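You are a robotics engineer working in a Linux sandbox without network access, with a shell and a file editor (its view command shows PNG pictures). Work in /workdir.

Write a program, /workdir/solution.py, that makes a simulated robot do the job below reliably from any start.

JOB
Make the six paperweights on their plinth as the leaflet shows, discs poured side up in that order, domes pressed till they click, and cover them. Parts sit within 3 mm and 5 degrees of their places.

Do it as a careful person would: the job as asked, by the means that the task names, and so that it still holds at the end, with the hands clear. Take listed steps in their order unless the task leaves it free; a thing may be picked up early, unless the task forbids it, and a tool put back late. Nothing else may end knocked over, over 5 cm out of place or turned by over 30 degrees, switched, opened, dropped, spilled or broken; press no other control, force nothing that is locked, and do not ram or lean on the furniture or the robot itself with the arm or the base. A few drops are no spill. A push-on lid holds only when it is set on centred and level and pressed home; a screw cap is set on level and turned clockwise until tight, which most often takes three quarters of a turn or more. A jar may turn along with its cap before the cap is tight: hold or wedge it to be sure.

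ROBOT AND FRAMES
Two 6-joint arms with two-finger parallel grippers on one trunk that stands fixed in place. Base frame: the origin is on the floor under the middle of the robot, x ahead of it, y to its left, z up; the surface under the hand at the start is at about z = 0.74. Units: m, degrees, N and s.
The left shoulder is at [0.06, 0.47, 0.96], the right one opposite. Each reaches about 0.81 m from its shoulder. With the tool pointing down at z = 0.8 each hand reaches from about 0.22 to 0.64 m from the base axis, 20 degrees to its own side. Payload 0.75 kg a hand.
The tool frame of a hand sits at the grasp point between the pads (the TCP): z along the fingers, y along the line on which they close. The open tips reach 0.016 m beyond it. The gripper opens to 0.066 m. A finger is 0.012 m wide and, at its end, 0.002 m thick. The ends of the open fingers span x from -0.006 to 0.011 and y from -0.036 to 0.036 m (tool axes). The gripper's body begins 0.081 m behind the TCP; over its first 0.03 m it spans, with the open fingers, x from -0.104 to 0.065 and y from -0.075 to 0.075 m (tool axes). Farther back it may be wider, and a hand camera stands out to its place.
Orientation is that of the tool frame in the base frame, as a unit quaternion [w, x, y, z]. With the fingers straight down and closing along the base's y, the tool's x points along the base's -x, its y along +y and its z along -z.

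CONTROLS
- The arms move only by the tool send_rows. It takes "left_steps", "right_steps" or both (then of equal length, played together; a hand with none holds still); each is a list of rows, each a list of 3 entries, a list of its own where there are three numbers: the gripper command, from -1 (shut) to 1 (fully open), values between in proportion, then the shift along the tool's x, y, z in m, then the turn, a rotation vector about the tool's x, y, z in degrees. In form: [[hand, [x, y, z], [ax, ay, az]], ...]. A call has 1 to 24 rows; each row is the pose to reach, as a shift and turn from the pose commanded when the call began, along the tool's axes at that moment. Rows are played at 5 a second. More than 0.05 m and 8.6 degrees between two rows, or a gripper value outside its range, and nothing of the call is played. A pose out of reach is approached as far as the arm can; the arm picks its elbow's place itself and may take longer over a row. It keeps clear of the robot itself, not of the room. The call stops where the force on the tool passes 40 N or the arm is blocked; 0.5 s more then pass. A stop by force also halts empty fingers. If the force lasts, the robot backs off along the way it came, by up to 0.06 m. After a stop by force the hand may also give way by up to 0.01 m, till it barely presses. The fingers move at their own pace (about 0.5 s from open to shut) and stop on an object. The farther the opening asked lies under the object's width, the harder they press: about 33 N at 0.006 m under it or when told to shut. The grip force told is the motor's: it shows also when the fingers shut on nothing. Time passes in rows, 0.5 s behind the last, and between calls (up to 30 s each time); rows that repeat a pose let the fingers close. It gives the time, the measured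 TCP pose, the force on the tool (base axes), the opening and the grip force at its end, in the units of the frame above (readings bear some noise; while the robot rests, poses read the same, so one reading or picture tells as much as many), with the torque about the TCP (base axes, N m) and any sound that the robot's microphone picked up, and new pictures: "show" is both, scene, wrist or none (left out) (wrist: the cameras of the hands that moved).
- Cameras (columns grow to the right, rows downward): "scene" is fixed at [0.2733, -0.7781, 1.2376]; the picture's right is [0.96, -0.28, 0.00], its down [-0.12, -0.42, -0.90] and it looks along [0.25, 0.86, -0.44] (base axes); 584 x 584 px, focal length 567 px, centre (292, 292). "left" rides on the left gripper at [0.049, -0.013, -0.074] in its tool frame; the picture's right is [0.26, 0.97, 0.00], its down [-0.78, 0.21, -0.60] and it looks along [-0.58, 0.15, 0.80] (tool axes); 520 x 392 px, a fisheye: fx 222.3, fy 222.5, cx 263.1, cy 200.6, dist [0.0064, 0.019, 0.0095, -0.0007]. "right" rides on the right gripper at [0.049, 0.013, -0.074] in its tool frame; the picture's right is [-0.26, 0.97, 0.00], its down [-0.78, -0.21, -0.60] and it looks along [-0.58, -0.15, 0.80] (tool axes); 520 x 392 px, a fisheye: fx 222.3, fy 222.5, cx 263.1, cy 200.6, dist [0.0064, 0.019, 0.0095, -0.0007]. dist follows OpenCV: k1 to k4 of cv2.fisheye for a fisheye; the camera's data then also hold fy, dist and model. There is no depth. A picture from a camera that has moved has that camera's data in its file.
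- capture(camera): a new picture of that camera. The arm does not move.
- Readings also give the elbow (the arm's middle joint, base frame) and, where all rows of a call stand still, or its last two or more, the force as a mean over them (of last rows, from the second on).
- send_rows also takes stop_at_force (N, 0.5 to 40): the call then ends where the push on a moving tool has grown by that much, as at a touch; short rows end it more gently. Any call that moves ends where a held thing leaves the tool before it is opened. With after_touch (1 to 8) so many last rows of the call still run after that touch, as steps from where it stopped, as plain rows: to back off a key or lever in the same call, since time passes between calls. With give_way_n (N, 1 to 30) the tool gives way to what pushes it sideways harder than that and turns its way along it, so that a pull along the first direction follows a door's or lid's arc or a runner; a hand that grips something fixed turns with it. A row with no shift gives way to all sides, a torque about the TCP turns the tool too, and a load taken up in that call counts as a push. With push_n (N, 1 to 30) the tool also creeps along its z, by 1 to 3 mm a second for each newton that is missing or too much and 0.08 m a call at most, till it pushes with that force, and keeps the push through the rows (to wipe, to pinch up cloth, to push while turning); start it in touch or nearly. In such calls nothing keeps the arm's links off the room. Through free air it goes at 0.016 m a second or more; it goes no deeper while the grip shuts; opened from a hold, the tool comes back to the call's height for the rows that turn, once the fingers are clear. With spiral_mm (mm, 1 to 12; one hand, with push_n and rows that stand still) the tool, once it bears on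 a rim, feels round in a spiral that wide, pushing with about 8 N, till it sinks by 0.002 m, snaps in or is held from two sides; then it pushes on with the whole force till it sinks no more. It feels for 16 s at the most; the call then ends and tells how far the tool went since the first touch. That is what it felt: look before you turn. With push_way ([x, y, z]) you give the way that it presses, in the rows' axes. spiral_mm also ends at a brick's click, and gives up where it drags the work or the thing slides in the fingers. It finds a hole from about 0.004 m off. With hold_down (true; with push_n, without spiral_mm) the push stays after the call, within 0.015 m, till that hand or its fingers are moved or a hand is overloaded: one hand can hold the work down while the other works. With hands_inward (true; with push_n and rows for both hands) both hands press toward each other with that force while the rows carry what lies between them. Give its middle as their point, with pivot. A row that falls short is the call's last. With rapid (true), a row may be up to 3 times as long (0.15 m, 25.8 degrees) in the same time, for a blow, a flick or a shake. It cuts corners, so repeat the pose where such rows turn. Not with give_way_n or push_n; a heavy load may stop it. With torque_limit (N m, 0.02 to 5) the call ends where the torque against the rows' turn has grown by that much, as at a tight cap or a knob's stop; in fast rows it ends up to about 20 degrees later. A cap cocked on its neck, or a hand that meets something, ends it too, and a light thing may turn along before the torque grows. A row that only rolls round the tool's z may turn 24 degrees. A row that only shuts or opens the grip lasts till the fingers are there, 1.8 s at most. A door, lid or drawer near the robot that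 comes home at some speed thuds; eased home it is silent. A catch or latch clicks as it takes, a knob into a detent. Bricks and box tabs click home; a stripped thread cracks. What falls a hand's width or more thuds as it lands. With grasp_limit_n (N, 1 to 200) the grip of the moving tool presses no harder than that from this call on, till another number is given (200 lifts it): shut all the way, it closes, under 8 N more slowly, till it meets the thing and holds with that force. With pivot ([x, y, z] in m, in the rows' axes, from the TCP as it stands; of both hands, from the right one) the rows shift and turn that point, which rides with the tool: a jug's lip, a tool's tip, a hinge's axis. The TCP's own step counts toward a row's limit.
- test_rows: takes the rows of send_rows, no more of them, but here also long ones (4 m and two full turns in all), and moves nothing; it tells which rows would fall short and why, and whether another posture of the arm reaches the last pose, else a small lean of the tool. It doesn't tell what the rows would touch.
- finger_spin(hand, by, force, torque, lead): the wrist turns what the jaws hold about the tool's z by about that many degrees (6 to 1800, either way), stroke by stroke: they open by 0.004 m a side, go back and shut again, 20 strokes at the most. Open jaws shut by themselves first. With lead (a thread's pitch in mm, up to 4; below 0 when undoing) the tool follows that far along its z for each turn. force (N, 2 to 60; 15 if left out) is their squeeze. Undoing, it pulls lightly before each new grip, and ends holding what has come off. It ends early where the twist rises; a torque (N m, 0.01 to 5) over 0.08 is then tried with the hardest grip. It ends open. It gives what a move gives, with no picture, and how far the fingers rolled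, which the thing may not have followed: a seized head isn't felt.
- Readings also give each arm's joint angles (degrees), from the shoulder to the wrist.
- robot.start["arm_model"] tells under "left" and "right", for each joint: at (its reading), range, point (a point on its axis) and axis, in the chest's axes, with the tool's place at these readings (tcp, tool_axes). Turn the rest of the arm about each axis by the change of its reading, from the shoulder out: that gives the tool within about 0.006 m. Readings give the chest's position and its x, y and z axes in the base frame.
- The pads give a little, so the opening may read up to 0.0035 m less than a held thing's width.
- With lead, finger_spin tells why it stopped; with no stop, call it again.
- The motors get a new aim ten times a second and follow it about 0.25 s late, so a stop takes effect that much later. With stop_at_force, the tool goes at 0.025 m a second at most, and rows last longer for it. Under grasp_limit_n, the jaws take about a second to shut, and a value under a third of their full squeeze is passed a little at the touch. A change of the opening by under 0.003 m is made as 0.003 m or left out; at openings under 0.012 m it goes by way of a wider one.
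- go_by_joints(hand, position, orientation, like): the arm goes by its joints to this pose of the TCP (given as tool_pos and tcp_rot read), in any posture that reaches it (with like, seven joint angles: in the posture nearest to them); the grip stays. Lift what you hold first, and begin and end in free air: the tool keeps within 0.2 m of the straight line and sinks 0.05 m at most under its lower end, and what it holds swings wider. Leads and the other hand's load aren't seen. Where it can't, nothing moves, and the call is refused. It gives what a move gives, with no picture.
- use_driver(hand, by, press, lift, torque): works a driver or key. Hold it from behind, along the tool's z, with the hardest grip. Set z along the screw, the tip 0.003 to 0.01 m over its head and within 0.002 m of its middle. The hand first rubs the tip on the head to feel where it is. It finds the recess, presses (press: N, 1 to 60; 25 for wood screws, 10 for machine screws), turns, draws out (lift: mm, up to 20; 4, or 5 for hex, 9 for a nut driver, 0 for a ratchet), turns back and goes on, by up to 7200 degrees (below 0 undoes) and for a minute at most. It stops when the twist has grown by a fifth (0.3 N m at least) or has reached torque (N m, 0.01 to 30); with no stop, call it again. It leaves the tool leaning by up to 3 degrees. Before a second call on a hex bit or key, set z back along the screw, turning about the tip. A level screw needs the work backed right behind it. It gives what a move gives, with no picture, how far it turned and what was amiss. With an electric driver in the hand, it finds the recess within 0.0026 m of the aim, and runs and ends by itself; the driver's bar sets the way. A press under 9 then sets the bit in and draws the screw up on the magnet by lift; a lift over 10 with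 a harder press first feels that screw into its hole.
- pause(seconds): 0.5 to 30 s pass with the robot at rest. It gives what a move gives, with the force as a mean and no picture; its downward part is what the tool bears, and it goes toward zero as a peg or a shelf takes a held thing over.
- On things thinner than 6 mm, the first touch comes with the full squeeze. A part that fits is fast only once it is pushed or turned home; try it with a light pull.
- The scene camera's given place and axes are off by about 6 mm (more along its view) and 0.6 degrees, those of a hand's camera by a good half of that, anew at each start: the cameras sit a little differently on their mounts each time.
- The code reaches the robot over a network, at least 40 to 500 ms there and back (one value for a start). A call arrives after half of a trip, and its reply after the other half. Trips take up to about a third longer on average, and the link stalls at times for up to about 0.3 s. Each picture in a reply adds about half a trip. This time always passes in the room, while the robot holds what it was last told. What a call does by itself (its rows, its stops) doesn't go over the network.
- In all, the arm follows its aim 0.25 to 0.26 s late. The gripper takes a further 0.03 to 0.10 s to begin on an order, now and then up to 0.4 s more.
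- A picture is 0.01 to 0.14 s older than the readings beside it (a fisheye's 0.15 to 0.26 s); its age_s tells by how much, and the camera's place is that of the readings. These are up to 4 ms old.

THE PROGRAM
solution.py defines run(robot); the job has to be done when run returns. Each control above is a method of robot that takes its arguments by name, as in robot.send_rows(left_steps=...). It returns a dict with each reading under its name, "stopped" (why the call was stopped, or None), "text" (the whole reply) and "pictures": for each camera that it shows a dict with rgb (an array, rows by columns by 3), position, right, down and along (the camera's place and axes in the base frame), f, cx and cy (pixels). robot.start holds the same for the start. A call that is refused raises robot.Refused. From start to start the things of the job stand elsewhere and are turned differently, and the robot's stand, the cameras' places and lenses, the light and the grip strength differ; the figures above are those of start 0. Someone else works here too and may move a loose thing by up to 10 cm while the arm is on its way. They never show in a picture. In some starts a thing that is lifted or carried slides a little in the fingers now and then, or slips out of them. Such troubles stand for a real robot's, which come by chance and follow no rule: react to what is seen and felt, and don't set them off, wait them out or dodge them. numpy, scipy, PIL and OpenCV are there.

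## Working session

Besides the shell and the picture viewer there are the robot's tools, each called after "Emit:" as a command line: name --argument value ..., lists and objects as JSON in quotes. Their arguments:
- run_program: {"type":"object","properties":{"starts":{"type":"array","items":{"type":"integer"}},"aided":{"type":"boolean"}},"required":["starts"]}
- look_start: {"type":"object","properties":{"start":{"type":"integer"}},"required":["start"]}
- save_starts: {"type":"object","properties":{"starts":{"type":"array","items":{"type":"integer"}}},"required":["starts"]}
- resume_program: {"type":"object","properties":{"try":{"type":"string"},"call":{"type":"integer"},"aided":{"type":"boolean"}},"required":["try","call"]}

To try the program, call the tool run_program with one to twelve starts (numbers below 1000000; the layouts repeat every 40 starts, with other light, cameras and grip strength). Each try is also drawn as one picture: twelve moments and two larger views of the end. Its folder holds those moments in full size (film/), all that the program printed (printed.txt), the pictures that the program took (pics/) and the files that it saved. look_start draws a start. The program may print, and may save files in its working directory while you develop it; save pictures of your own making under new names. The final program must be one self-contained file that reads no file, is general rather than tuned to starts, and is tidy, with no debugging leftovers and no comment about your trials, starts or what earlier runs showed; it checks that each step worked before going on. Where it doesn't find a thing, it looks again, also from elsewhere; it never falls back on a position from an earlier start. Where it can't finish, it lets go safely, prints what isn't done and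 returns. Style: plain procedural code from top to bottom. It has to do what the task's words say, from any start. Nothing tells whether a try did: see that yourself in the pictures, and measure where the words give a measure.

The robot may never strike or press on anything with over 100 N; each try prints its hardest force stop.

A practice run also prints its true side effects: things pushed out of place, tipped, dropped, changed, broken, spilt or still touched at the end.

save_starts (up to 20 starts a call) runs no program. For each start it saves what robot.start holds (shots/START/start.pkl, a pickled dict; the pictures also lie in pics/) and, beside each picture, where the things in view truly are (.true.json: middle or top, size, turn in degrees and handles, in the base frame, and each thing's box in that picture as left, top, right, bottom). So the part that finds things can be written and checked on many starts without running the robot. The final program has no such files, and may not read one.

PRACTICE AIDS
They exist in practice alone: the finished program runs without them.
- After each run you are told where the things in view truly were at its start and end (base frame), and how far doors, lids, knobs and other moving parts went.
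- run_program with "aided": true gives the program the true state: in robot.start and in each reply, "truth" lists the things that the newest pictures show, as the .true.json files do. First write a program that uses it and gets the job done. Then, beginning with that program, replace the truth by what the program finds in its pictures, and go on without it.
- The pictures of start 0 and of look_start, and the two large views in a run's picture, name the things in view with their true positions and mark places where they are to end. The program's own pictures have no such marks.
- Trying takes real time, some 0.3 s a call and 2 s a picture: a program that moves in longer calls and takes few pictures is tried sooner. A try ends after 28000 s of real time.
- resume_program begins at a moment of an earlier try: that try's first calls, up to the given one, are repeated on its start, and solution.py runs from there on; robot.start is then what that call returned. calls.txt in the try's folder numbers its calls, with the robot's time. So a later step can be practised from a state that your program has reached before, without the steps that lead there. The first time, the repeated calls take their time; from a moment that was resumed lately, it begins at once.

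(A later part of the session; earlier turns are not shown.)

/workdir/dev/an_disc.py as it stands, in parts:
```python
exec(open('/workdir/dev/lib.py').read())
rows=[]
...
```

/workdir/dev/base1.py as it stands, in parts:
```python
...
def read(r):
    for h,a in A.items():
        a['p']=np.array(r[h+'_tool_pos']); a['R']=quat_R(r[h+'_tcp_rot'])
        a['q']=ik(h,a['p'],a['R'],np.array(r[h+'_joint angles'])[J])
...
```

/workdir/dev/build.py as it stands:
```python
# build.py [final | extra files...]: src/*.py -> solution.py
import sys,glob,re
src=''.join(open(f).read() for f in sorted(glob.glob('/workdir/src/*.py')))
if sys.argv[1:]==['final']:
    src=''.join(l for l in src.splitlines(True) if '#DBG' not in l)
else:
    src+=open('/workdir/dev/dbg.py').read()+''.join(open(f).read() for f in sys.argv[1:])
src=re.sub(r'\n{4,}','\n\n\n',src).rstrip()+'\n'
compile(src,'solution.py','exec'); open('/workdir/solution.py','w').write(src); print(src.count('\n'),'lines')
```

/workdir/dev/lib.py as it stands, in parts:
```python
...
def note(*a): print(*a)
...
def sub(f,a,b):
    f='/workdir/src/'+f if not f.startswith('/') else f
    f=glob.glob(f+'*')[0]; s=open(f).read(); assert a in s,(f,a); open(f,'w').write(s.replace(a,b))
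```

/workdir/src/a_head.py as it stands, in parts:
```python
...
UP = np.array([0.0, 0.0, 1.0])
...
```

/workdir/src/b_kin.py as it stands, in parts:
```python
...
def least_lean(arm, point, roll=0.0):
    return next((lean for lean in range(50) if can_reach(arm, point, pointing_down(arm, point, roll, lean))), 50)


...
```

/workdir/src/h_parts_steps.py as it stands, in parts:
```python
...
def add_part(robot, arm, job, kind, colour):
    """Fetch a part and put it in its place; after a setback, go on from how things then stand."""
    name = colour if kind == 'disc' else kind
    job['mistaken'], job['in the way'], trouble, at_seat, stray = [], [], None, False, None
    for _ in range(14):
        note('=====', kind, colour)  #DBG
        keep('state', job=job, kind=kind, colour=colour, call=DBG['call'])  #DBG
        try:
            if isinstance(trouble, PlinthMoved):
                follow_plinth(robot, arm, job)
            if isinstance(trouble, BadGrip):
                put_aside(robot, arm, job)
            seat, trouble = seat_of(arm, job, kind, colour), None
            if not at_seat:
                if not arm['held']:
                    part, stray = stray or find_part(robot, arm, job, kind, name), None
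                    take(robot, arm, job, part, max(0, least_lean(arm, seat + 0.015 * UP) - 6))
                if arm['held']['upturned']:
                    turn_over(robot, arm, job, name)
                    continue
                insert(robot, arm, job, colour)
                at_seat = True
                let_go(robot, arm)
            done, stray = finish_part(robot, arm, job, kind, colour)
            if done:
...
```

Emit:
resume_program --try "054_start122" --call 386

```text
start 122: the program ran to its end; ended at 980 s after 32 calls; force stops 0; side effects: none; picture: runs/056_start122/film.png
truly, at the start (base frame, m): slate plinth middle [0.533, 0.018, 0.752], turned -162.0 degrees; metal setting middle [0.553, 0.274, 0.758], turned -90.0 degrees; teal poured disc middle [0.54, -0.307, 0.759], turned -90.0 degrees; metal setting middle [0.553, 0.202, 0.758], turned -90.0 degrees; orange poured disc middle [0.598, -0.307, 0.759], turned -90.0 degrees; metal setting middle [0.625, 0.274, 0.758], turned -90.0 degrees; purple poured disc middle [0.54, -0.183, 0.759], turned -90.0 degrees; metal setting middle [0.634, 0.192, 0.758], turned 149.0 degrees; yellow poured disc middle [0.598, -0.245, 0.759], turned -90.0 degrees; metal setting middle [0.697, 0.274, 0.758], turned -90.0 degrees; blue poured disc middle [0.598, -0.183, 0.759], turned -90.0 degrees; metal setting middle [0.725, 0.194, 0.758], turned 44.0 degrees; pink poured disc middle [0.54, -0.245, 0.759], turned -90.0 degrees; clear cover middle [0.723, -0.245, 0.784], turned -90.0 degrees; glass dome middle [0.521, 0.418, 0.76], turned -135.0 degrees; glass dome middle [0.508, 0.343, 0.758], turned 126.0 degrees
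truly, at the end (base frame, m): slate plinth middle [0.33, 0.002, 0.752], turned -157.0 degrees; metal setting middle [0.256, 0.006, 0.77], turned -135.0 degrees; teal poured disc middle [0.404, -0.002, 0.775], turned -56.0 degrees; metal setting middle [0.317, 0.031, 0.77], turned -120.0 degrees; orange poured disc middle [0.343, -0.029, 0.775], turned -50.0 degrees; metal setting middle [0.38, 0.057, 0.77], turned -124.0 degrees; purple poured disc middle [0.284, -0.054, 0.775], turned -14.0 degrees; metal setting middle [0.283, -0.054, 0.77], turned 107.0 degrees; yellow poured disc middle [0.38, 0.058, 0.775], turned -55.0 degrees; metal setting middle [0.343, -0.028, 0.77], turned -133.0 degrees; blue poured disc middle [0.317, 0.031, 0.775], turned -55.0 degrees; metal setting middle [0.403, -0.002, 0.77], turned 3.0 degrees; pink poured disc middle [0.255, 0.006, 0.775], turned -48.0 degrees; clear cover middle [0.331, 0.003, 0.791], turned 22.0 degrees; glass dome middle [0.256, 0.006, 0.784], turned 167.0 degrees; glass dome middle [0.317, 0.031, 0.784], turned 70.0 degrees
```

```bash
cd /workdir; cat dev/sum.sh; for s in 98 99 120 121 123 124 125 126 127 128; do echo "== $s"; grep -h "SETBACK\|SLIP\|DRIFT\|placed False\|REFUSED\|nudge\|stopped" runs/054_start$s/log.txt | cut -c1-170; done; grep -c "=====" runs/054_start*/log.txt
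```

```text
#!/bin/bash
# sum.sh run : setbacks and oddities
for d in /workdir/runs/$1*; do echo "== $d"; grep "SETBACK\|SLIP\|placed False\|DRIFT\|nudge\|closer\|REPLY [^N]" $d/log.txt | sed 's/(the readings are.*pose//; s/-\?[0-9.]*e-[01][0-9]/0/g' | cut -c1-${W:-170}; done
== 98
c21 v4 DRIFT [-0.60 1.79 -2.97 0.43 1.97 2.59]
c37 v6 DRIFT [-0.25 -0.91 1.54 -0.62 -0.98 5.74]
c63 v18 REPLY stopped in row 5 (left hand): the held thing left the tool; the commanded pose is now the measured one (stopped in row 5 (left hand): the held thing left th
c63 v18 SLIP [508.8 234.7 836.5]
c113 v37 DRIFT [0.04 -0.62 1.85 -0.20 -0.98 0.02]
c118 v38 REPLY stopped in row 6 (left hand): the held thing left the tool; the commanded pose is now the measured one (stopped in row 6 (left hand): the held thing left t
c118 v38 SLIP [580.9 171.9 862.1]
c373 v120 REPLY stopped in row 7 (left hand): the held thing left the tool; the commanded pose is now the measured one (stopped in row 7 (left hand): the held thing left 
c373 v120 SLIP [579.2 254.1 832.9]
c384 v123 REPLY stopped in row 5 (left hand): the held thing left the tool; the commanded pose is now the measured one (stopped in row 5 (left hand): the held thing left 
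c384 v123 SLIP [530.8 294.3 833.1]
== 99
c47 v17 SETBACK the setting is not where it was seen
== 120
== 121
c84 v25 REPLY stopped in row 6 (left hand): the held thing left the tool; the commanded pose is now the measured one (stopped in row 6 (left hand): the held thing left th
c84 v25 SLIP [468.8 114.5 835.5]
c150 v51 SETBACK the setting needs another grip
== 123
c17 v4 REPLY stopped in row 4 (right hand): the held thing left the tool; the commanded pose is now the measured one (stopped in row 4 (right hand): the held thing left t
c31 v6 REPLY stopped in row 5 (right hand): the held thing left the tool; the commanded pose is now the measured one (stopped in row 5 (right hand): the held thing left t
c141 v47 SETBACK the setting needs another grip
== 124
== 125
c115 v46 SETBACK the setting needs another grip
== 126
== 127
c121 v46 SETBACK the setting needs another grip
c259 v94 SETBACK the dome is not where it was seen
== 128
c19 v6 REPLY stopped in row 4 (right hand): the held thing left the tool; the commanded pose is now the measured one (stopped in row 4 (right hand): the held thing left t
c128 v46 SETBACK the setting needs another grip
c312 v101 REPLY stopped in row 7 (left hand): the held thing left the tool; the commanded pose is now the measured one (stopped in row 7 (left hand): the held thing left 
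c312 v101 SLIP [509.4 208.1 833.0]
c371 v116 REPLY stopped in row 5 (left hand): the held thing left the tool; the commanded pose is now the measured one (stopped in row 5 (left hand): the held thing left 
c371 v116 SLIP [641.0 366.5 836.4]
runs/054_start120/log.txt:19
runs/054_start121/log.txt:21
runs/054_start122/log.txt:27
runs/054_start123/log.txt:21
runs/054_start124/log.txt:19
runs/054_start125/log.txt:20
runs/054_start126/log.txt:19
runs/054_start127/log.txt:21
runs/054_start128/log.txt:23
runs/054_start129/log.txt:23
runs/054_start98/log.txt:24
runs/054_start99/log.txt:21
```

```bash
cd /workdir; cat > /tmp/p.py <<'EOF'
exec(open('/workdir/dev/lib.py').read())
sub('h_', '''    for _ in range(14):
        note('=====', kind, colour)''', '''    for attempt in range(14):
        note('=====', kind, colour)''')
sub('h_', "max(0, least_lean(arm, seat + 0.015 * UP) - 6))", "max(0, least_lean(arm, seat + 0.015 * UP) - 6) + attempt // 2 % 3 * 3)")
sub('h_', '''    """Fetch a part and put it in its place; after a setback, go on from how things then stand."""''',
 '''    """Fetch a part and put it in its place. After a setback, go on from how things stand, and vary the grip's lean."""''')
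EOF
python3 /tmp/p.py; python3 dev/build.py final; python3 dev/lint.py 120; python3 dev/build.py; rm -rf dev/src_057; cp -r src dev/src_057
```

```text
1698 lines
0 long []
1784 lines
```

Emit:
run_program --starts '[129,130,131,132,133,134,135,136,137,138,139,162]'

```text
start 129: the program ran to its end; ended at 805 s after 367 calls; force stops 0; side effects: none; picture: runs/057_start129/film.png
truly, at the start (base frame, m): slate plinth middle [0.526, 0.084, 0.752], turned 153.0 degrees; metal setting middle [0.43, 0.322, 0.758], turned 104.0 degrees; teal poured disc middle [0.439, -0.269, 0.759], turned -92.0 degrees; metal setting middle [0.419, 0.253, 0.758], turned 125.0 degrees; orange poured disc middle [0.497, -0.271, 0.759], turned -92.0 degrees; metal setting middle [0.525, 0.324, 0.758], turned -90.0 degrees; purple poured disc middle [0.444, -0.145, 0.759], turned -92.0 degrees; metal setting middle [0.525, 0.252, 0.758], turned -90.0 degrees; yellow poured disc middle [0.499, -0.209, 0.759], turned -92.0 degrees; metal setting middle [0.597, 0.324, 0.758], turned -90.0 degrees; blue poured disc middle [0.502, -0.147, 0.759], turned -92.0 degrees; metal setting middle [0.618, 0.244, 0.758], turned -55.0 degrees; pink poured disc middle [0.441, -0.207, 0.759], turned -92.0 degrees; clear cover middle [0.624, -0.215, 0.784], turned -92.0 degrees; glass dome middle [0.453, 0.468, 0.76], turned -90.0 degrees; glass dome middle [0.43, 0.402, 0.76], turned -65.0 degrees
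truly, at the end (base frame, m): slate plinth middle [0.343, 0.014, 0.752], turned 164.0 degrees; metal setting middle [0.397, -0.038, 0.77], turned 71.0 degrees; teal poured disc middle [0.289, 0.064, 0.775], turned -53.0 degrees; metal setting middle [0.334, -0.019, 0.77], turned 95.0 degrees; orange poured disc middle [0.354, 0.044, 0.775], turned -55.0 degrees; metal setting middle [0.271, -0.001, 0.77], turned -138.0 degrees; purple poured disc middle [0.416, 0.026, 0.775], turned -78.0 degrees; metal setting middle [0.416, 0.026, 0.77], turned -117.0 degrees; yellow poured disc middle [0.271, 0.0, 0.775], turned -56.0 degrees; metal setting middle [0.353, 0.044, 0.77], turned -135.0 degrees; blue poured disc middle [0.335, -0.019, 0.775], turned -73.0 degrees; metal setting middle [0.289, 0.063, 0.77], turned -94.0 degrees; pink poured disc middle [0.397, -0.038, 0.775], turned -75.0 degrees; clear cover middle [0.344, 0.014, 0.791], turned -16.0 degrees; glass dome middle [0.334, -0.019, 0.784], turned -150.0 degrees; glass dome middle [0.397, -0.038, 0.784], turned -108.0 degrees

start 130: the program ran to its end; ended at 771 s after 371 calls; force stops 0; side effects: none; picture: runs/057_start130/film.png
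truly, at the start (base frame, m): slate plinth middle [0.491, 0.001, 0.752], turned -19.0 degrees; metal setting middle [0.441, 0.278, 0.758], turned -30.0 degrees; teal poured disc middle [0.438, -0.329, 0.759], turned -92.0 degrees; metal setting middle [0.421, 0.202, 0.758], turned 41.0 degrees; orange poured disc middle [0.496, -0.331, 0.759], turned -92.0 degrees; metal setting middle [0.531, 0.261, 0.758], turned -2.0 degrees; purple poured disc middle [0.443, -0.205, 0.759], turned -92.0 degrees; metal setting middle [0.525, 0.202, 0.758], turned -90.0 degrees; yellow poured disc middle [0.498, -0.269, 0.759], turned -92.0 degrees; metal setting middle [0.597, 0.274, 0.758], turned -90.0 degrees; blue poured disc middle [0.501, -0.207, 0.759], turned -92.0 degrees; metal setting middle [0.605, 0.173, 0.758], turned 28.0 degrees; pink poured disc middle [0.44, -0.267, 0.759], turned -92.0 degrees; clear cover middle [0.623, -0.273, 0.784], turned -92.0 degrees; glass dome middle [0.453, 0.418, 0.76], turned -90.0 degrees; glass dome middle [0.453, 0.346, 0.76], turned -90.0 degrees
truly, at the end (base frame, m): slate plinth middle [0.345, 0.002, 0.752], turned -17.0 degrees; metal setting middle [0.336, -0.03, 0.77], turned -69.0 degrees; teal poured disc middle [0.293, 0.052, 0.775], turned -47.0 degrees; metal setting middle [0.399, -0.049, 0.77], turned 17.0 degrees; orange poured disc middle [0.356, 0.033, 0.775], turned -53.0 degrees; metal setting middle [0.273, -0.01, 0.77], turned -27.0 degrees; purple poured disc middle [0.419, 0.015, 0.775], turned -91.0 degrees; metal setting middle [0.419, 0.015, 0.77], turned -121.0 degrees; yellow poured disc middle [0.273, -0.009, 0.775], turned -50.0 degrees; metal setting middle [0.356, 0.033, 0.77], turned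 -126.0 degrees; blue poured disc middle [0.336, -0.029, 0.775], turned -68.0 degrees; metal setting middle [0.293, 0.052, 0.77], turned -7.0 degrees; pink poured disc middle [0.399, -0.049, 0.775], turned -74.0 degrees; clear cover middle [0.345, 0.002, 0.791], turned -17.0 degrees; glass dome middle [0.399, -0.049, 0.784], turned -141.0 degrees; glass dome middle [0.336, -0.03, 0.784], turned -137.0 degrees

start 131: the program ran to its end; ended at 861 s after 365 calls; force stops 0; side effects: none; picture: runs/057_start131/film.png
truly, at the start (base frame, m): slate plinth middle [0.468, -0.035, 0.752], turned -63.0 degrees; metal setting middle [0.455, 0.221, 0.758], turned -87.0 degrees; teal poured disc middle [0.435, -0.36, 0.759], turned -93.0 degrees; metal setting middle [0.459, 0.149, 0.758], turned -87.0 degrees; orange poured disc middle [0.493, -0.364, 0.759], turned -93.0 degrees; metal setting middle [0.527, 0.225, 0.758], turned -87.0 degrees; purple poured disc middle [0.443, -0.237, 0.759], turned -93.0 degrees; metal setting middle [0.531, 0.153, 0.758], turned -87.0 degrees; yellow poured disc middle [0.497, -0.302, 0.759], turned -93.0 degrees; metal setting middle [0.599, 0.229, 0.758], turned -87.0 degrees; blue poured disc middle [0.501, -0.24, 0.759], turned -93.0 degrees; metal setting middle [0.635, 0.127, 0.758], turned 22.0 degrees; pink poured disc middle [0.439, -0.299, 0.759], turned -93.0 degrees; clear cover middle [0.622, -0.309, 0.784], turned -93.0 degrees; glass dome middle [0.447, 0.365, 0.76], turned -87.0 degrees; glass dome middle [0.451, 0.293, 0.76], turned -87.0 degrees
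truly, at the end (base frame, m): slate plinth middle [0.344, -0.009, 0.752], turned -63.0 degrees; metal setting middle [0.345, -0.084, 0.77], turned -119.0 degrees; teal poured disc middle [0.344, 0.063, 0.775], turned -49.0 degrees; metal setting middle [0.316, -0.024, 0.77], turned -106.0 degrees; orange poured disc middle [0.375, 0.005, 0.775], turned -50.0 degrees; metal setting middle [0.286, 0.034, 0.77], turned -120.0 degrees; purple poured disc middle [0.405, -0.053, 0.775], turned -74.0 degrees; metal setting middle [0.405, -0.053, 0.77], turned -105.0 degrees; yellow poured disc middle [0.286, 0.033, 0.775], turned -47.0 degrees; metal setting middle [0.376, 0.006, 0.77], turned -118.0 degrees; blue poured disc middle [0.316, -0.025, 0.775], turned -61.0 degrees; metal setting middle [0.345, 0.064, 0.77], turned -4.0 degrees; pink poured disc middle [0.345, -0.084, 0.775], turned -64.0 degrees; clear cover middle [0.344, -0.008, 0.791], turned -64.0 degrees; glass dome middle [0.345, -0.084, 0.784], turned -136.0 degrees; glass dome middle [0.316, -0.024, 0.784], turned -126.0 degrees

start 132: the program ran to its end; ended at 541 s after 216 calls; force stops 0; side effects: none; picture: runs/057_start132/film.png
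truly, at the start (base frame, m): slate plinth middle [0.485, 0.099, 0.752], turned 177.0 degrees; metal setting middle [0.472, 0.318, 0.758], turned -164.0 degrees; teal poured disc middle [0.505, -0.279, 0.759], turned -85.0 degrees; metal setting middle [0.503, 0.252, 0.758], turned -90.0 degrees; orange poured disc middle [0.563, -0.274, 0.759], turned -85.0 degrees; metal setting middle [0.575, 0.324, 0.758], turned -90.0 degrees; purple poured disc middle [0.494, -0.155, 0.759], turned -85.0 degrees; metal setting middle [0.575, 0.252, 0.758], turned -90.0 degrees; yellow poured disc middle [0.557, -0.212, 0.759], turned -85.0 degrees; metal setting middle [0.647, 0.324, 0.758], turned -90.0 degrees; blue poured disc middle [0.552, -0.15, 0.759], turned -85.0 degrees; metal setting middle [0.671, 0.209, 0.756], turned 108.0 degrees; pink poured disc middle [0.5, -0.217, 0.759], turned -85.0 degrees; clear cover middle [0.666, -0.267, 0.784], turned 90.0 degrees; glass dome middle [0.503, 0.468, 0.76], turned -90.0 degrees; glass dome middle [0.503, 0.396, 0.76], turned -90.0 degrees
truly, at the end (base frame, m): slate plinth middle [0.335, -0.002, 0.752], turned 179.0 degrees; metal setting middle [0.4, -0.036, 0.77], turned 157.0 degrees; teal poured disc middle [0.505, -0.279, 0.759], turned -85.0 degrees; metal setting middle [0.334, -0.035, 0.77], turned -126.0 degrees; orange poured disc middle [0.563, -0.274, 0.759], turned -85.0 degrees; metal setting middle [0.402, 0.031, 0.77], turned -119.0 degrees; purple poured disc middle [0.494, -0.155, 0.759], turned -85.0 degrees; metal setting middle [0.335, 0.033, 0.77], turned -125.0 degrees; yellow poured disc middle [0.313, -0.046, 0.778], turned -52.0 degrees; metal setting middle [0.27, -0.035, 0.77],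 turned -144.0 degrees; blue poured disc middle [0.333, -0.035, 0.775], turned -60.0 degrees; metal setting middle [0.27, 0.034, 0.77], turned 89.0 degrees; pink poured disc middle [0.4, -0.036, 0.775], turned -63.0 degrees; clear cover middle [0.666, -0.267, 0.784], turned 90.0 degrees; glass dome middle [0.503, 0.468, 0.76], turned -90.0 degrees; glass dome middle [0.503, 0.396, 0.76], turned -90.0 degrees
Stopped: no loose yellow disc was found. Not done: yellow disc, purple disc, orange disc, teal disc, pink dome, blue dome, yellow dome, purple dome, orange dome, teal dome, cover.

start 133: the program ran to its end; ended at 859 s after 414 calls; force stops 0; side effects: none; picture: runs/057_start133/film.png
truly, at the start (base frame, m): slate plinth middle [0.569, 0.007, 0.752], turned -79.0 degrees; metal setting middle [0.553, 0.274, 0.758], turned -90.0 degrees; teal poured disc middle [0.54, -0.307, 0.759], turned -90.0 degrees; metal setting middle [0.553, 0.202, 0.758], turned -90.0 degrees; orange poured disc middle [0.598, -0.307, 0.759], turned -90.0 degrees; metal setting middle [0.625, 0.274, 0.758], turned -90.0 degrees; purple poured disc middle [0.54, -0.183, 0.759], turned -90.0 degrees; metal setting middle [0.628, 0.188, 0.758], turned -61.0 degrees; yellow poured disc middle [0.598, -0.245, 0.759], turned -90.0 degrees; metal setting middle [0.697, 0.274, 0.758], turned -90.0 degrees; blue poured disc middle [0.598, -0.183, 0.759], turned -90.0 degrees; metal setting middle [0.697, 0.202, 0.758], turned -90.0 degrees; pink poured disc middle [0.54, -0.245, 0.759], turned -90.0 degrees; clear cover middle [0.723, -0.245, 0.784], turned -90.0 degrees; glass dome middle [0.529, 0.399, 0.76], turned 10.0 degrees; glass dome middle [0.537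, 0.332, 0.76], turned 178.0 degrees
truly, at the end (base frame, m): slate plinth middle [0.345, 0.01, 0.752], turned -55.0 degrees; metal setting middle [0.356, -0.063, 0.77], turned -170.0 degrees; teal poured disc middle [0.336, 0.082, 0.775], turned -53.0 degrees; metal setting middle [0.318, -0.01, 0.77], turned -123.0 degrees; orange poured disc middle [0.372, 0.027, 0.775], turned -45.0 degrees; metal setting middle [0.282, 0.046, 0.77], turned -135.0 degrees; purple poured disc middle [0.41, -0.027, 0.775], turned -68.0 degrees; metal setting middle [0.409, -0.028, 0.77], turned -91.0 degrees; yellow poured disc middle [0.282, 0.046, 0.775], turned -47.0 degrees; metal setting middle [0.372, 0.027, 0.77], turned -132.0 degrees; metal setting middle [0.335, 0.083, 0.77], turned -122.0 degrees; pink poured disc middle [0.357, -0.062, 0.775], turned -62.0 degrees; clear cover middle [0.346, 0.01, 0.791], turned -55.0 degrees; glass dome middle [0.356, -0.063, 0.784], turned -41.0 degrees; glass dome middle [0.318, -0.01, 0.784], turned 132.0 degrees; glass dome middle [0.282, 0.046, 0.784], turned 122.0 degrees

start 134: the program ran to its end; ended at 804 s after 371 calls; force stops 0; side effects: none; picture: runs/057_start134/film.png
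truly, at the start (base frame, m): slate plinth middle [0.452, 0.066, 0.752], turned -34.0 degrees; metal setting middle [0.453, 0.324, 0.758], turned -90.0 degrees; teal poured disc middle [0.435, -0.252, 0.759], turned -90.0 degrees; metal setting middle [0.453, 0.252, 0.758], turned -90.0 degrees; orange poured disc middle [0.493, -0.251, 0.759], turned -90.0 degrees; metal setting middle [0.525, 0.324, 0.758], turned -90.0 degrees; purple poured disc middle [0.434, -0.128, 0.759], turned -90.0 degrees; metal setting middle [0.525, 0.252, 0.758], turned -90.0 degrees; yellow poured disc middle [0.492, -0.189, 0.759], turned -90.0 degrees; metal setting middle [0.597, 0.324, 0.758], turned -90.0 degrees; blue poured disc middle [0.492, -0.127, 0.759], turned -90.0 degrees; metal setting middle [0.6, 0.229, 0.758], turned 97.0 degrees; pink poured disc middle [0.434, -0.19, 0.759], turned -90.0 degrees; clear cover middle [0.617, -0.189, 0.784], turned -90.0 degrees; glass dome middle [0.453, 0.468, 0.76], turned -90.0 degrees; glass dome middle [0.41, 0.396, 0.759], turned 111.0 degrees
truly, at the end (base frame, m): slate plinth middle [0.335, 0.001, 0.752], turned -32.0 degrees; metal setting middle [0.374, -0.064, 0.77], turned -133.0 degrees; teal poured disc middle [0.298, 0.064, 0.775], turned -41.0 degrees; metal setting middle [0.318, -0.028, 0.77], turned -122.0 degrees; orange poured disc middle [0.353, 0.028, 0.775], turned -49.0 degrees; metal setting middle [0.298, 0.064, 0.77], turned -131.0 degrees; purple poured disc middle [0.411, -0.005, 0.775], turned -74.0 degrees; metal setting middle [0.262, 0.007, 0.77], turned -133.0 degrees; yellow poured disc middle [0.262, 0.006, 0.775], turned -46.0 degrees; metal setting middle [0.411, -0.005, 0.77],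 turned -133.0 degrees; blue poured disc middle [0.318, -0.028, 0.775], turned -58.0 degrees; metal setting middle [0.354, 0.028, 0.77], turned 64.0 degrees; pink poured disc middle [0.373, -0.063, 0.775], turned -65.0 degrees; clear cover middle [0.334, 0.002, 0.791], turned -32.0 degrees; glass dome middle [0.318, -0.028, 0.784], turned -153.0 degrees; glass dome middle [0.374, -0.064, 0.784], turned 48.0 degrees

start 135: the program ran to its end; ended at 819 s after 390 calls; force stops 0; side effects: none; picture: runs/057_start135/film.png
truly, at the start (base frame, m): slate plinth middle [0.576, 0.02, 0.752], turned 58.0 degrees; metal setting middle [0.514, 0.258, 0.758], turned -3.0 degrees; teal poured disc middle [0.49, -0.307, 0.759], turned -90.0 degrees; metal setting middle [0.503, 0.202, 0.758], turned -90.0 degrees; orange poured disc middle [0.548, -0.307, 0.759], turned -90.0 degrees; metal setting middle [0.575, 0.274, 0.758], turned -90.0 degrees; purple poured disc middle [0.49, -0.183, 0.759], turned -90.0 degrees; metal setting middle [0.575, 0.202, 0.758], turned -90.0 degrees; yellow poured disc middle [0.548, -0.245, 0.759], turned -90.0 degrees; metal setting middle [0.647, 0.274, 0.758], turned -90.0 degrees; blue poured disc middle [0.548, -0.183, 0.759], turned -90.0 degrees; metal setting middle [0.647, 0.202, 0.758], turned -90.0 degrees; pink poured disc middle [0.49, -0.245, 0.759], turned -90.0 degrees; clear cover middle [0.673, -0.245, 0.784], turned -90.0 degrees; glass dome middle [0.458, 0.427, 0.758], turned -36.0 degrees; glass dome middle [0.508, 0.322, 0.76], turned 11.0 degrees
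truly, at the end (base frame, m): slate plinth middle [0.334, 0.007, 0.752], turned 59.0 degrees; metal setting middle [0.271, -0.033, 0.77], turned -27.0 degrees; teal poured disc middle [0.397, 0.044, 0.775], turned -52.0 degrees; metal setting middle [0.306, 0.023, 0.77], turned -122.0 degrees; orange poured disc middle [0.363, -0.011, 0.775], turned -53.0 degrees; metal setting middle [0.341, 0.08, 0.77], turned -121.0 degrees; purple poured disc middle [0.328, -0.068, 0.775], turned -67.0 degrees; metal setting middle [0.328, -0.068, 0.77], turned -128.0 degrees; yellow poured disc middle [0.341, 0.08, 0.775], turned -49.0 degrees; metal setting middle [0.363, -0.012, 0.77], turned -131.0 degrees; blue poured disc middle [0.306, 0.023, 0.775], turned -58.0 degrees; metal setting middle [0.397, 0.044, 0.77], turned -114.0 degrees; pink poured disc middle [0.271, -0.033, 0.775], turned -52.0 degrees; clear cover middle [0.333, 0.008, 0.791], turned -121.0 degrees; glass dome middle [0.271, -0.033, 0.784], turned -109.0 degrees; glass dome middle [0.306, 0.023, 0.784], turned -33.0 degrees

start 136: the program ran to its end; ended at 821 s after 375 calls; force stops 0; side effects: none; picture: runs/057_start136/film.png
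truly, at the start (base frame, m): slate plinth middle [0.557, 0.021, 0.752], turned -122.0 degrees; metal setting middle [0.492, 0.275, 0.758], turned 125.0 degrees; teal poured disc middle [0.49, -0.307, 0.759], turned -90.0 degrees; metal setting middle [0.503, 0.202, 0.758], turned -90.0 degrees; orange poured disc middle [0.548, -0.307, 0.759], turned -90.0 degrees; metal setting middle [0.575, 0.274, 0.758], turned -90.0 degrees; purple poured disc middle [0.49, -0.183, 0.759], turned -90.0 degrees; metal setting middle [0.575, 0.202, 0.758], turned -90.0 degrees; yellow poured disc middle [0.548, -0.245, 0.759], turned -90.0 degrees; metal setting middle [0.647, 0.274, 0.758], turned -90.0 degrees; blue poured disc middle [0.548, -0.183, 0.759], turned -90.0 degrees; metal setting middle [0.647, 0.202, 0.758], turned -90.0 degrees; pink poured disc middle [0.49, -0.245, 0.759], turned -90.0 degrees; clear cover middle [0.673, -0.245, 0.784], turned -90.0 degrees; glass dome middle [0.458, 0.427, 0.758], turned -114.0 degrees; glass dome middle [0.47, 0.351, 0.76], turned -144.0 degrees
truly, at the end (base frame, m): slate plinth middle [0.339, 0.005, 0.752], turned -122.0 degrees; metal setting middle [0.276, -0.035, 0.77], turned 87.0 degrees; teal poured disc middle [0.402, 0.042, 0.775], turned -42.0 degrees; metal setting middle [0.311, 0.022, 0.77], turned -122.0 degrees; orange poured disc middle [0.367, -0.014, 0.775], turned -57.0 degrees; metal setting middle [0.346, 0.078, 0.77], turned -125.0 degrees; purple poured disc middle [0.332, -0.069, 0.775], turned 20.0 degrees; metal setting middle [0.332, -0.07, 0.77], turned -89.0 degrees; yellow poured disc middle [0.346, 0.078, 0.775], turned -51.0 degrees; metal setting middle [0.367, -0.013, 0.77],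 turned -129.0 degrees; blue poured disc middle [0.311, 0.021, 0.775], turned -28.0 degrees; metal setting middle [0.402, 0.042, 0.77], turned -114.0 degrees; pink poured disc middle [0.277, -0.034, 0.775], turned -44.0 degrees; clear cover middle [0.34, 0.006, 0.791], turned -122.0 degrees; glass dome middle [0.276, -0.035, 0.784], turned -172.0 degrees; glass dome middle [0.311, 0.022, 0.784], turned 166.0 degrees

start 137: the program ran to its end; ended at 739 s after 359 calls; force stops 0; side effects: none; picture: runs/057_start137/film.png
truly, at the start (base frame, m): slate plinth middle [0.528, 0.017, 0.752], turned -50.0 degrees; metal setting middle [0.453, 0.274, 0.758], turned -90.0 degrees; teal poured disc middle [0.44, -0.307, 0.759], turned -90.0 degrees; metal setting middle [0.453, 0.202, 0.758], turned -90.0 degrees; orange poured disc middle [0.498, -0.307, 0.759], turned -90.0 degrees; metal setting middle [0.525, 0.274, 0.758], turned -90.0 degrees; purple poured disc middle [0.44, -0.183, 0.759], turned -90.0 degrees; metal setting middle [0.525, 0.202, 0.758], turned -90.0 degrees; yellow poured disc middle [0.498, -0.245, 0.759], turned -90.0 degrees; metal setting middle [0.597, 0.274, 0.758], turned -90.0 degrees; blue poured disc middle [0.498, -0.183, 0.759], turned -90.0 degrees; metal setting middle [0.597, 0.202, 0.758], turned -90.0 degrees; pink poured disc middle [0.44, -0.245, 0.759], turned -90.0 degrees; clear cover middle [0.623, -0.245, 0.784], turned -90.0 degrees; glass dome middle [0.45, 0.435, 0.76], turned 26.0 degrees; glass dome middle [0.453, 0.346, 0.76], turned -90.0 degrees
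truly, at the end (base frame, m): slate plinth middle [0.339, 0.009, 0.752], turned -41.0 degrees; metal setting middle [0.369, -0.06, 0.77], turned -120.0 degrees; teal poured disc middle [0.311, 0.076, 0.775], turned -47.0 degrees; metal setting middle [0.318, -0.017, 0.77], turned -119.0 degrees; orange poured disc middle [0.36, 0.033, 0.775], turned -52.0 degrees; metal setting middle [0.268, 0.026, 0.77], turned -134.0 degrees; purple poured disc middle [0.412, -0.01, 0.775], turned -73.0 degrees; metal setting middle [0.412, -0.01, 0.77], turned -112.0 degrees; yellow poured disc middle [0.269, 0.026, 0.775], turned -50.0 degrees; metal setting middle [0.311, 0.076, 0.77], turned -130.0 degrees; blue poured disc middle [0.319, -0.017, 0.775], turned -63.0 degrees; metal setting middle [0.361, 0.032, 0.77], turned -122.0 degrees; pink poured disc middle [0.37, -0.059, 0.775], turned -61.0 degrees; clear cover middle [0.34, 0.009, 0.791], turned -41.0 degrees; glass dome middle [0.369, -0.06, 0.784], turned -29.0 degrees; glass dome middle [0.318, -0.017, 0.784], turned -137.0 degrees

start 138: the program ran to its end; ended at 832 s after 401 calls; force stops 0; side effects: none; picture: runs/057_start138/film.png
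truly, at the start (base frame, m): slate plinth middle [0.553, -0.035, 0.752], turned -80.0 degrees; metal setting middle [0.503, 0.224, 0.758], turned -90.0 degrees; teal poured disc middle [0.492, -0.352, 0.759], turned -90.0 degrees; metal setting middle [0.477, 0.158, 0.758], turned -84.0 degrees; orange poured disc middle [0.55, -0.352, 0.759], turned -90.0 degrees; metal setting middle [0.575, 0.224, 0.758], turned -90.0 degrees; purple poured disc middle [0.492, -0.228, 0.759], turned -90.0 degrees; metal setting middle [0.575, 0.152, 0.758], turned -90.0 degrees; yellow poured disc middle [0.55, -0.29, 0.759], turned -90.0 degrees; metal setting middle [0.634, 0.226, 0.758], turned 95.0 degrees; blue poured disc middle [0.55, -0.228, 0.759], turned -90.0 degrees; metal setting middle [0.661, 0.161, 0.758], turned -117.0 degrees; pink poured disc middle [0.492, -0.29, 0.759], turned -90.0 degrees; clear cover middle [0.675, -0.289, 0.784], turned -90.0 degrees; glass dome middle [0.469, 0.384, 0.76], turned 35.0 degrees; glass dome middle [0.503, 0.296, 0.76], turned -90.0 degrees
truly, at the end (base frame, m): slate plinth middle [0.29, -0.001, 0.752], turned -91.0 degrees; metal setting middle [0.254, -0.068, 0.77], turned -124.0 degrees; teal poured disc middle [0.325, 0.063, 0.775], turned -74.0 degrees; metal setting middle [0.258, -0.002, 0.77], turned -116.0 degrees; orange poured disc middle [0.324, -0.003, 0.775], turned -43.0 degrees; metal setting middle [0.259, 0.064, 0.77], turned -126.0 degrees; purple poured disc middle [0.322, -0.069, 0.775], turned -3.0 degrees; metal setting middle [0.322, -0.069, 0.77], turned -123.0 degrees; yellow poured disc middle [0.259, 0.064, 0.775], turned -41.0 degrees; metal setting middle [0.324, -0.003, 0.77],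 turned 57.0 degrees; blue poured disc middle [0.257, -0.002, 0.775], turned -54.0 degrees; metal setting middle [0.325, 0.063, 0.77], turned -147.0 degrees; pink poured disc middle [0.254, -0.067, 0.775], turned -42.0 degrees; clear cover middle [0.29, -0.001, 0.791], turned -91.0 degrees; glass dome middle [0.254, -0.068, 0.784], turned -16.0 degrees; glass dome middle [0.258, -0.002, 0.784], turned -138.0 degrees

start 139: the program ran to its end; ended at 900 s after 388 calls; force stops 0; side effects: none; picture: runs/057_start139/film.png
truly, at the start (base frame, m): slate plinth middle [0.566, 0.071, 0.752], turned -101.0 degrees; metal setting middle [0.503, 0.324, 0.758], turned -90.0 degrees; teal poured disc middle [0.487, -0.26, 0.759], turned -94.0 degrees; metal setting middle [0.458, 0.245, 0.756], turned 156.0 degrees; orange poured disc middle [0.544, -0.265, 0.759], turned -94.0 degrees; metal setting middle [0.575, 0.324, 0.758], turned -90.0 degrees; purple poured disc middle [0.496, -0.137, 0.759], turned -94.0 degrees; metal setting middle [0.575, 0.252, 0.758], turned -90.0 degrees; yellow poured disc middle [0.549, -0.203, 0.759], turned -94.0 degrees; metal setting middle [0.647, 0.324, 0.758], turned -90.0 degrees; blue poured disc middle [0.554, -0.141, 0.759], turned -94.0 degrees; metal setting middle [0.647, 0.252, 0.758], turned -90.0 degrees; pink poured disc middle [0.491, -0.199, 0.759], turned -94.0 degrees; clear cover middle [0.674, -0.212, 0.784], turned -94.0 degrees; glass dome middle [0.503, 0.468, 0.76], turned -90.0 degrees; glass dome middle [0.476, 0.389, 0.76], turned -69.0 degrees
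truly, at the end (base frame, m): slate plinth middle [0.311, 0.026, 0.752], turned -94.0 degrees; metal setting middle [0.278, 0.028, 0.77], turned -136.0 degrees; teal poured disc middle [0.349, 0.088, 0.775], turned -57.0 degrees; metal setting middle [0.275, -0.039, 0.77], turned 93.0 degrees; orange poured disc middle [0.346, 0.022, 0.775], turned -59.0 degrees; metal setting middle [0.283, 0.093, 0.77], turned -130.0 degrees; purple poured disc middle [0.341, -0.044, 0.775], turned -149.0 degrees; metal setting middle [0.341, -0.044, 0.77], turned -129.0 degrees; yellow poured disc middle [0.283, 0.092, 0.775], turned -52.0 degrees; metal setting middle [0.349, 0.089, 0.77], turned -129.0 degrees; blue poured disc middle [0.278, 0.029, 0.775], turned -17.0 degrees; metal setting middle [0.345, 0.022, 0.77], turned -128.0 degrees; pink poured disc middle [0.275, -0.038, 0.775], turned -58.0 degrees; clear cover middle [0.312, 0.027, 0.791], turned -94.0 degrees; glass dome middle [0.278, 0.028, 0.784], turned -153.0 degrees; glass dome middle [0.275, -0.039, 0.784], turned -124.0 degrees

start 162: the program ran to its end; ended at 798 s after 395 calls; force stops 11, the hardest at 40 N; side effects: pw lid is still touched; picture: runs/057_start162/film.png
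truly, at the start (base frame, m): slate plinth middle [0.533, 0.018, 0.752], turned -162.0 degrees; metal setting middle [0.553, 0.274, 0.758], turned -90.0 degrees; teal poured disc middle [0.54, -0.307, 0.759], turned -90.0 degrees; metal setting middle [0.553, 0.202, 0.758], turned -90.0 degrees; orange poured disc middle [0.598, -0.307, 0.759], turned -90.0 degrees; metal setting middle [0.625, 0.274, 0.758], turned -90.0 degrees; purple poured disc middle [0.54, -0.183, 0.759], turned -90.0 degrees; metal setting middle [0.634, 0.192, 0.758], turned 149.0 degrees; yellow poured disc middle [0.598, -0.245, 0.759], turned -90.0 degrees; metal setting middle [0.697, 0.274, 0.758], turned -90.0 degrees; blue poured disc middle [0.598, -0.183, 0.759], turned -90.0 degrees; metal setting middle [0.725, 0.194, 0.758], turned 44.0 degrees; pink poured disc middle [0.54, -0.245, 0.759], turned -90.0 degrees; clear cover middle [0.723, -0.245, 0.784], turned -90.0 degrees; glass dome middle [0.521, 0.418, 0.76], turned -135.0 degrees; glass dome middle [0.508, 0.343, 0.758], turned 126.0 degrees
truly, at the end (base frame, m): slate plinth middle [0.33, 0.002, 0.752], turned -156.0 degrees; metal setting middle [0.316, 0.03, 0.77], turned -122.0 degrees; teal poured disc middle [0.404, -0.001, 0.775], turned -51.0 degrees; metal setting middle [0.258, 0.005, 0.77], turned -129.0 degrees; orange poured disc middle [0.342, -0.029, 0.775], turned -47.0 degrees; metal setting middle [0.377, 0.058, 0.77], turned -125.0 degrees; purple poured disc middle [0.284, -0.056, 0.775], turned -58.0 degrees; metal setting middle [0.283, -0.057, 0.77], turned 109.0 degrees; yellow poured disc middle [0.378, 0.058, 0.775], turned -57.0 degrees; metal setting middle [0.343, -0.029, 0.77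], turned -141.0 degrees; blue poured disc middle [0.316, 0.03, 0.775], turned -52.0 degrees; metal setting middle [0.404, -0.002, 0.77], turned -5.0 degrees; pink poured disc middle [0.258, 0.004, 0.775], turned -54.0 degrees; clear cover middle [0.712, -0.247, 0.802], turned -89.0 degrees; glass dome middle [0.258, 0.005, 0.784], turned 158.0 degrees; glass dome middle [0.316, 0.03, 0.784], turned 73.0 degrees
Stopped: the cover does not sit on the plinth. Not done: cover.
The right hand is not clear: the arm was stopped on its way.
```

```bash
cd /workdir; awk '/===== cover/{f=1} f' runs/057_start162/log.txt | sed 's/(the readings.*measured one//' | cut -c1-200 | head -50
```

```text
c376 v122 ===== cover
c377 v122    miss [-0.16 -0.27 0.58 0.09 -0.16 0.10] [-1.36 -1.34 -0.65] (-18.7 -7.6 -5.6)
c377 v123 survey knob ((knob [720.9 -244.7 803.3] 0.733))
c378 v123    miss [0.00 -0.04 0.01 0.00 -0.12 0.03] [0.37 0.02 0.62] (-16.9 -5.6 1.1)
c378 v124 cover knob 0.631 [722.1 -244.8 804.1] [0.99 1.55] 91.0 0.271 238 (0.243 0.215 0.203 0.227 0.227 0.239 0.24 0.24 0.584 0.582 0.582 0.541 0.241 0.241 0.24 0.237 0.249 0.249)
c379 v124    miss [-0.06 -0.10 0.13 -0.09 -0.28 0.21] [0.46 -0.94 0.82] (-20.5 -7.3 1.9)
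c379 v125 hover knob  0.554 92 [-0.53 -0.28 1.31] [721.1 -245.2 805.9] tilt 0.515 (-2.34e-15 36.0) 0.143
c380 v125    miss [-0.05 -0.24 0.89 -0.21 -0.73 0.03] [-1.05 -1.03 -1.88] (-9.9 -2.3 2.1)
c381 v125    miss [-0.01 -0.17 -0.12 0.02 -0.19 0.12] [1.41 -0.08 3.26] (-7.2 -3.8 4.7)
c382 v125    miss [-0.02 0.09 0.01 0.10 -0.05 -0.01] [-0.11 -0.02 -1.04] (-22.4 -8.0 2.6)
c383 v125 shut [0.58 0.17 0.78] 21.0 plan [5.08 -0.17 15.3]
c384 v125 REPLY stopped in row 4 (right hand): the force on the tool passed its limit at 40 N ) (-23.2 -8.9 -0.4)
c384 v125 SETBACK the arm was stopped on its way
c384 v125 ===== cover
c385 v125 REPLY stopped in row 4 (right hand): the force on the tool passed its limit at 40 N ) (-3.9 -1.3 -1.2)
c385 v125 SETBACK the arm was stopped on its way
c385 v125 ===== cover
c386 v125 REPLY stopped in row 4 (right hand): the force on the tool passed its limit at 40 N ) (5.1 1.8 -0.3)
c386 v125 SETBACK the arm was stopped on its way
c386 v125 ===== cover
c387 v125 REPLY stopped in row 4 (right hand): the force on the tool passed its limit at 40 N ) (-9.9 -3.1 0)
c387 v125 SETBACK the arm was stopped on its way
c387 v125 ===== cover
c388 v125 REPLY stopped in row 4 (right hand): the force on the tool passed its limit at 40 N ) (-8.5 -3.7 -1.0)
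c388 v125 SETBACK the arm was stopped on its way
c388 v125 ===== cover
c389 v125 REPLY stopped in row 4 (right hand): the force on the tool passed its limit at 40 N ) (-8.2 -2.5 -1.1)
c389 v125 SETBACK the arm was stopped on its way
c389 v125 ===== cover
c390 v125 REPLY stopped in row 4 (right hand): the force on the tool passed its limit at 40 N ) (3.3 2.0 -1.5)
c390 v125 SETBACK the arm was stopped on its way
c390 v125 ===== cover
c391 v125 REPLY stopped in row 4 (right hand): the force on the tool passed its limit at 40 N ) (-2.4 -1.5 -0.2)
c391 v125 SETBACK the arm was stopped on its way
c392 v125    miss [0.10 -0.11 0.23 0.13 -0.31 0.16] [-0.08 -0.84 -0.60] (3.3 0.6 -0.1)
c393 v125 REPLY stopped in row 5 (right hand): the force on the tool passed its limit at 40 N ) (7.1 2.2 0)
c393 v125 SETBACK the arm was stopped on its way
c394 v125 REPLY stopped in row 5 (right hand): the force on the tool passed its limit at 40 N ) (10.0 2.9 -0.5)
c394 v125 SETBACK the arm was stopped on its way
c395 v125 REPLY stopped in row 4 (right hand): the force on the tool passed its limit at 40 N ) (10.6 2.9 -0.3)
c395 v125 SETBACK the arm was stopped on its way
```

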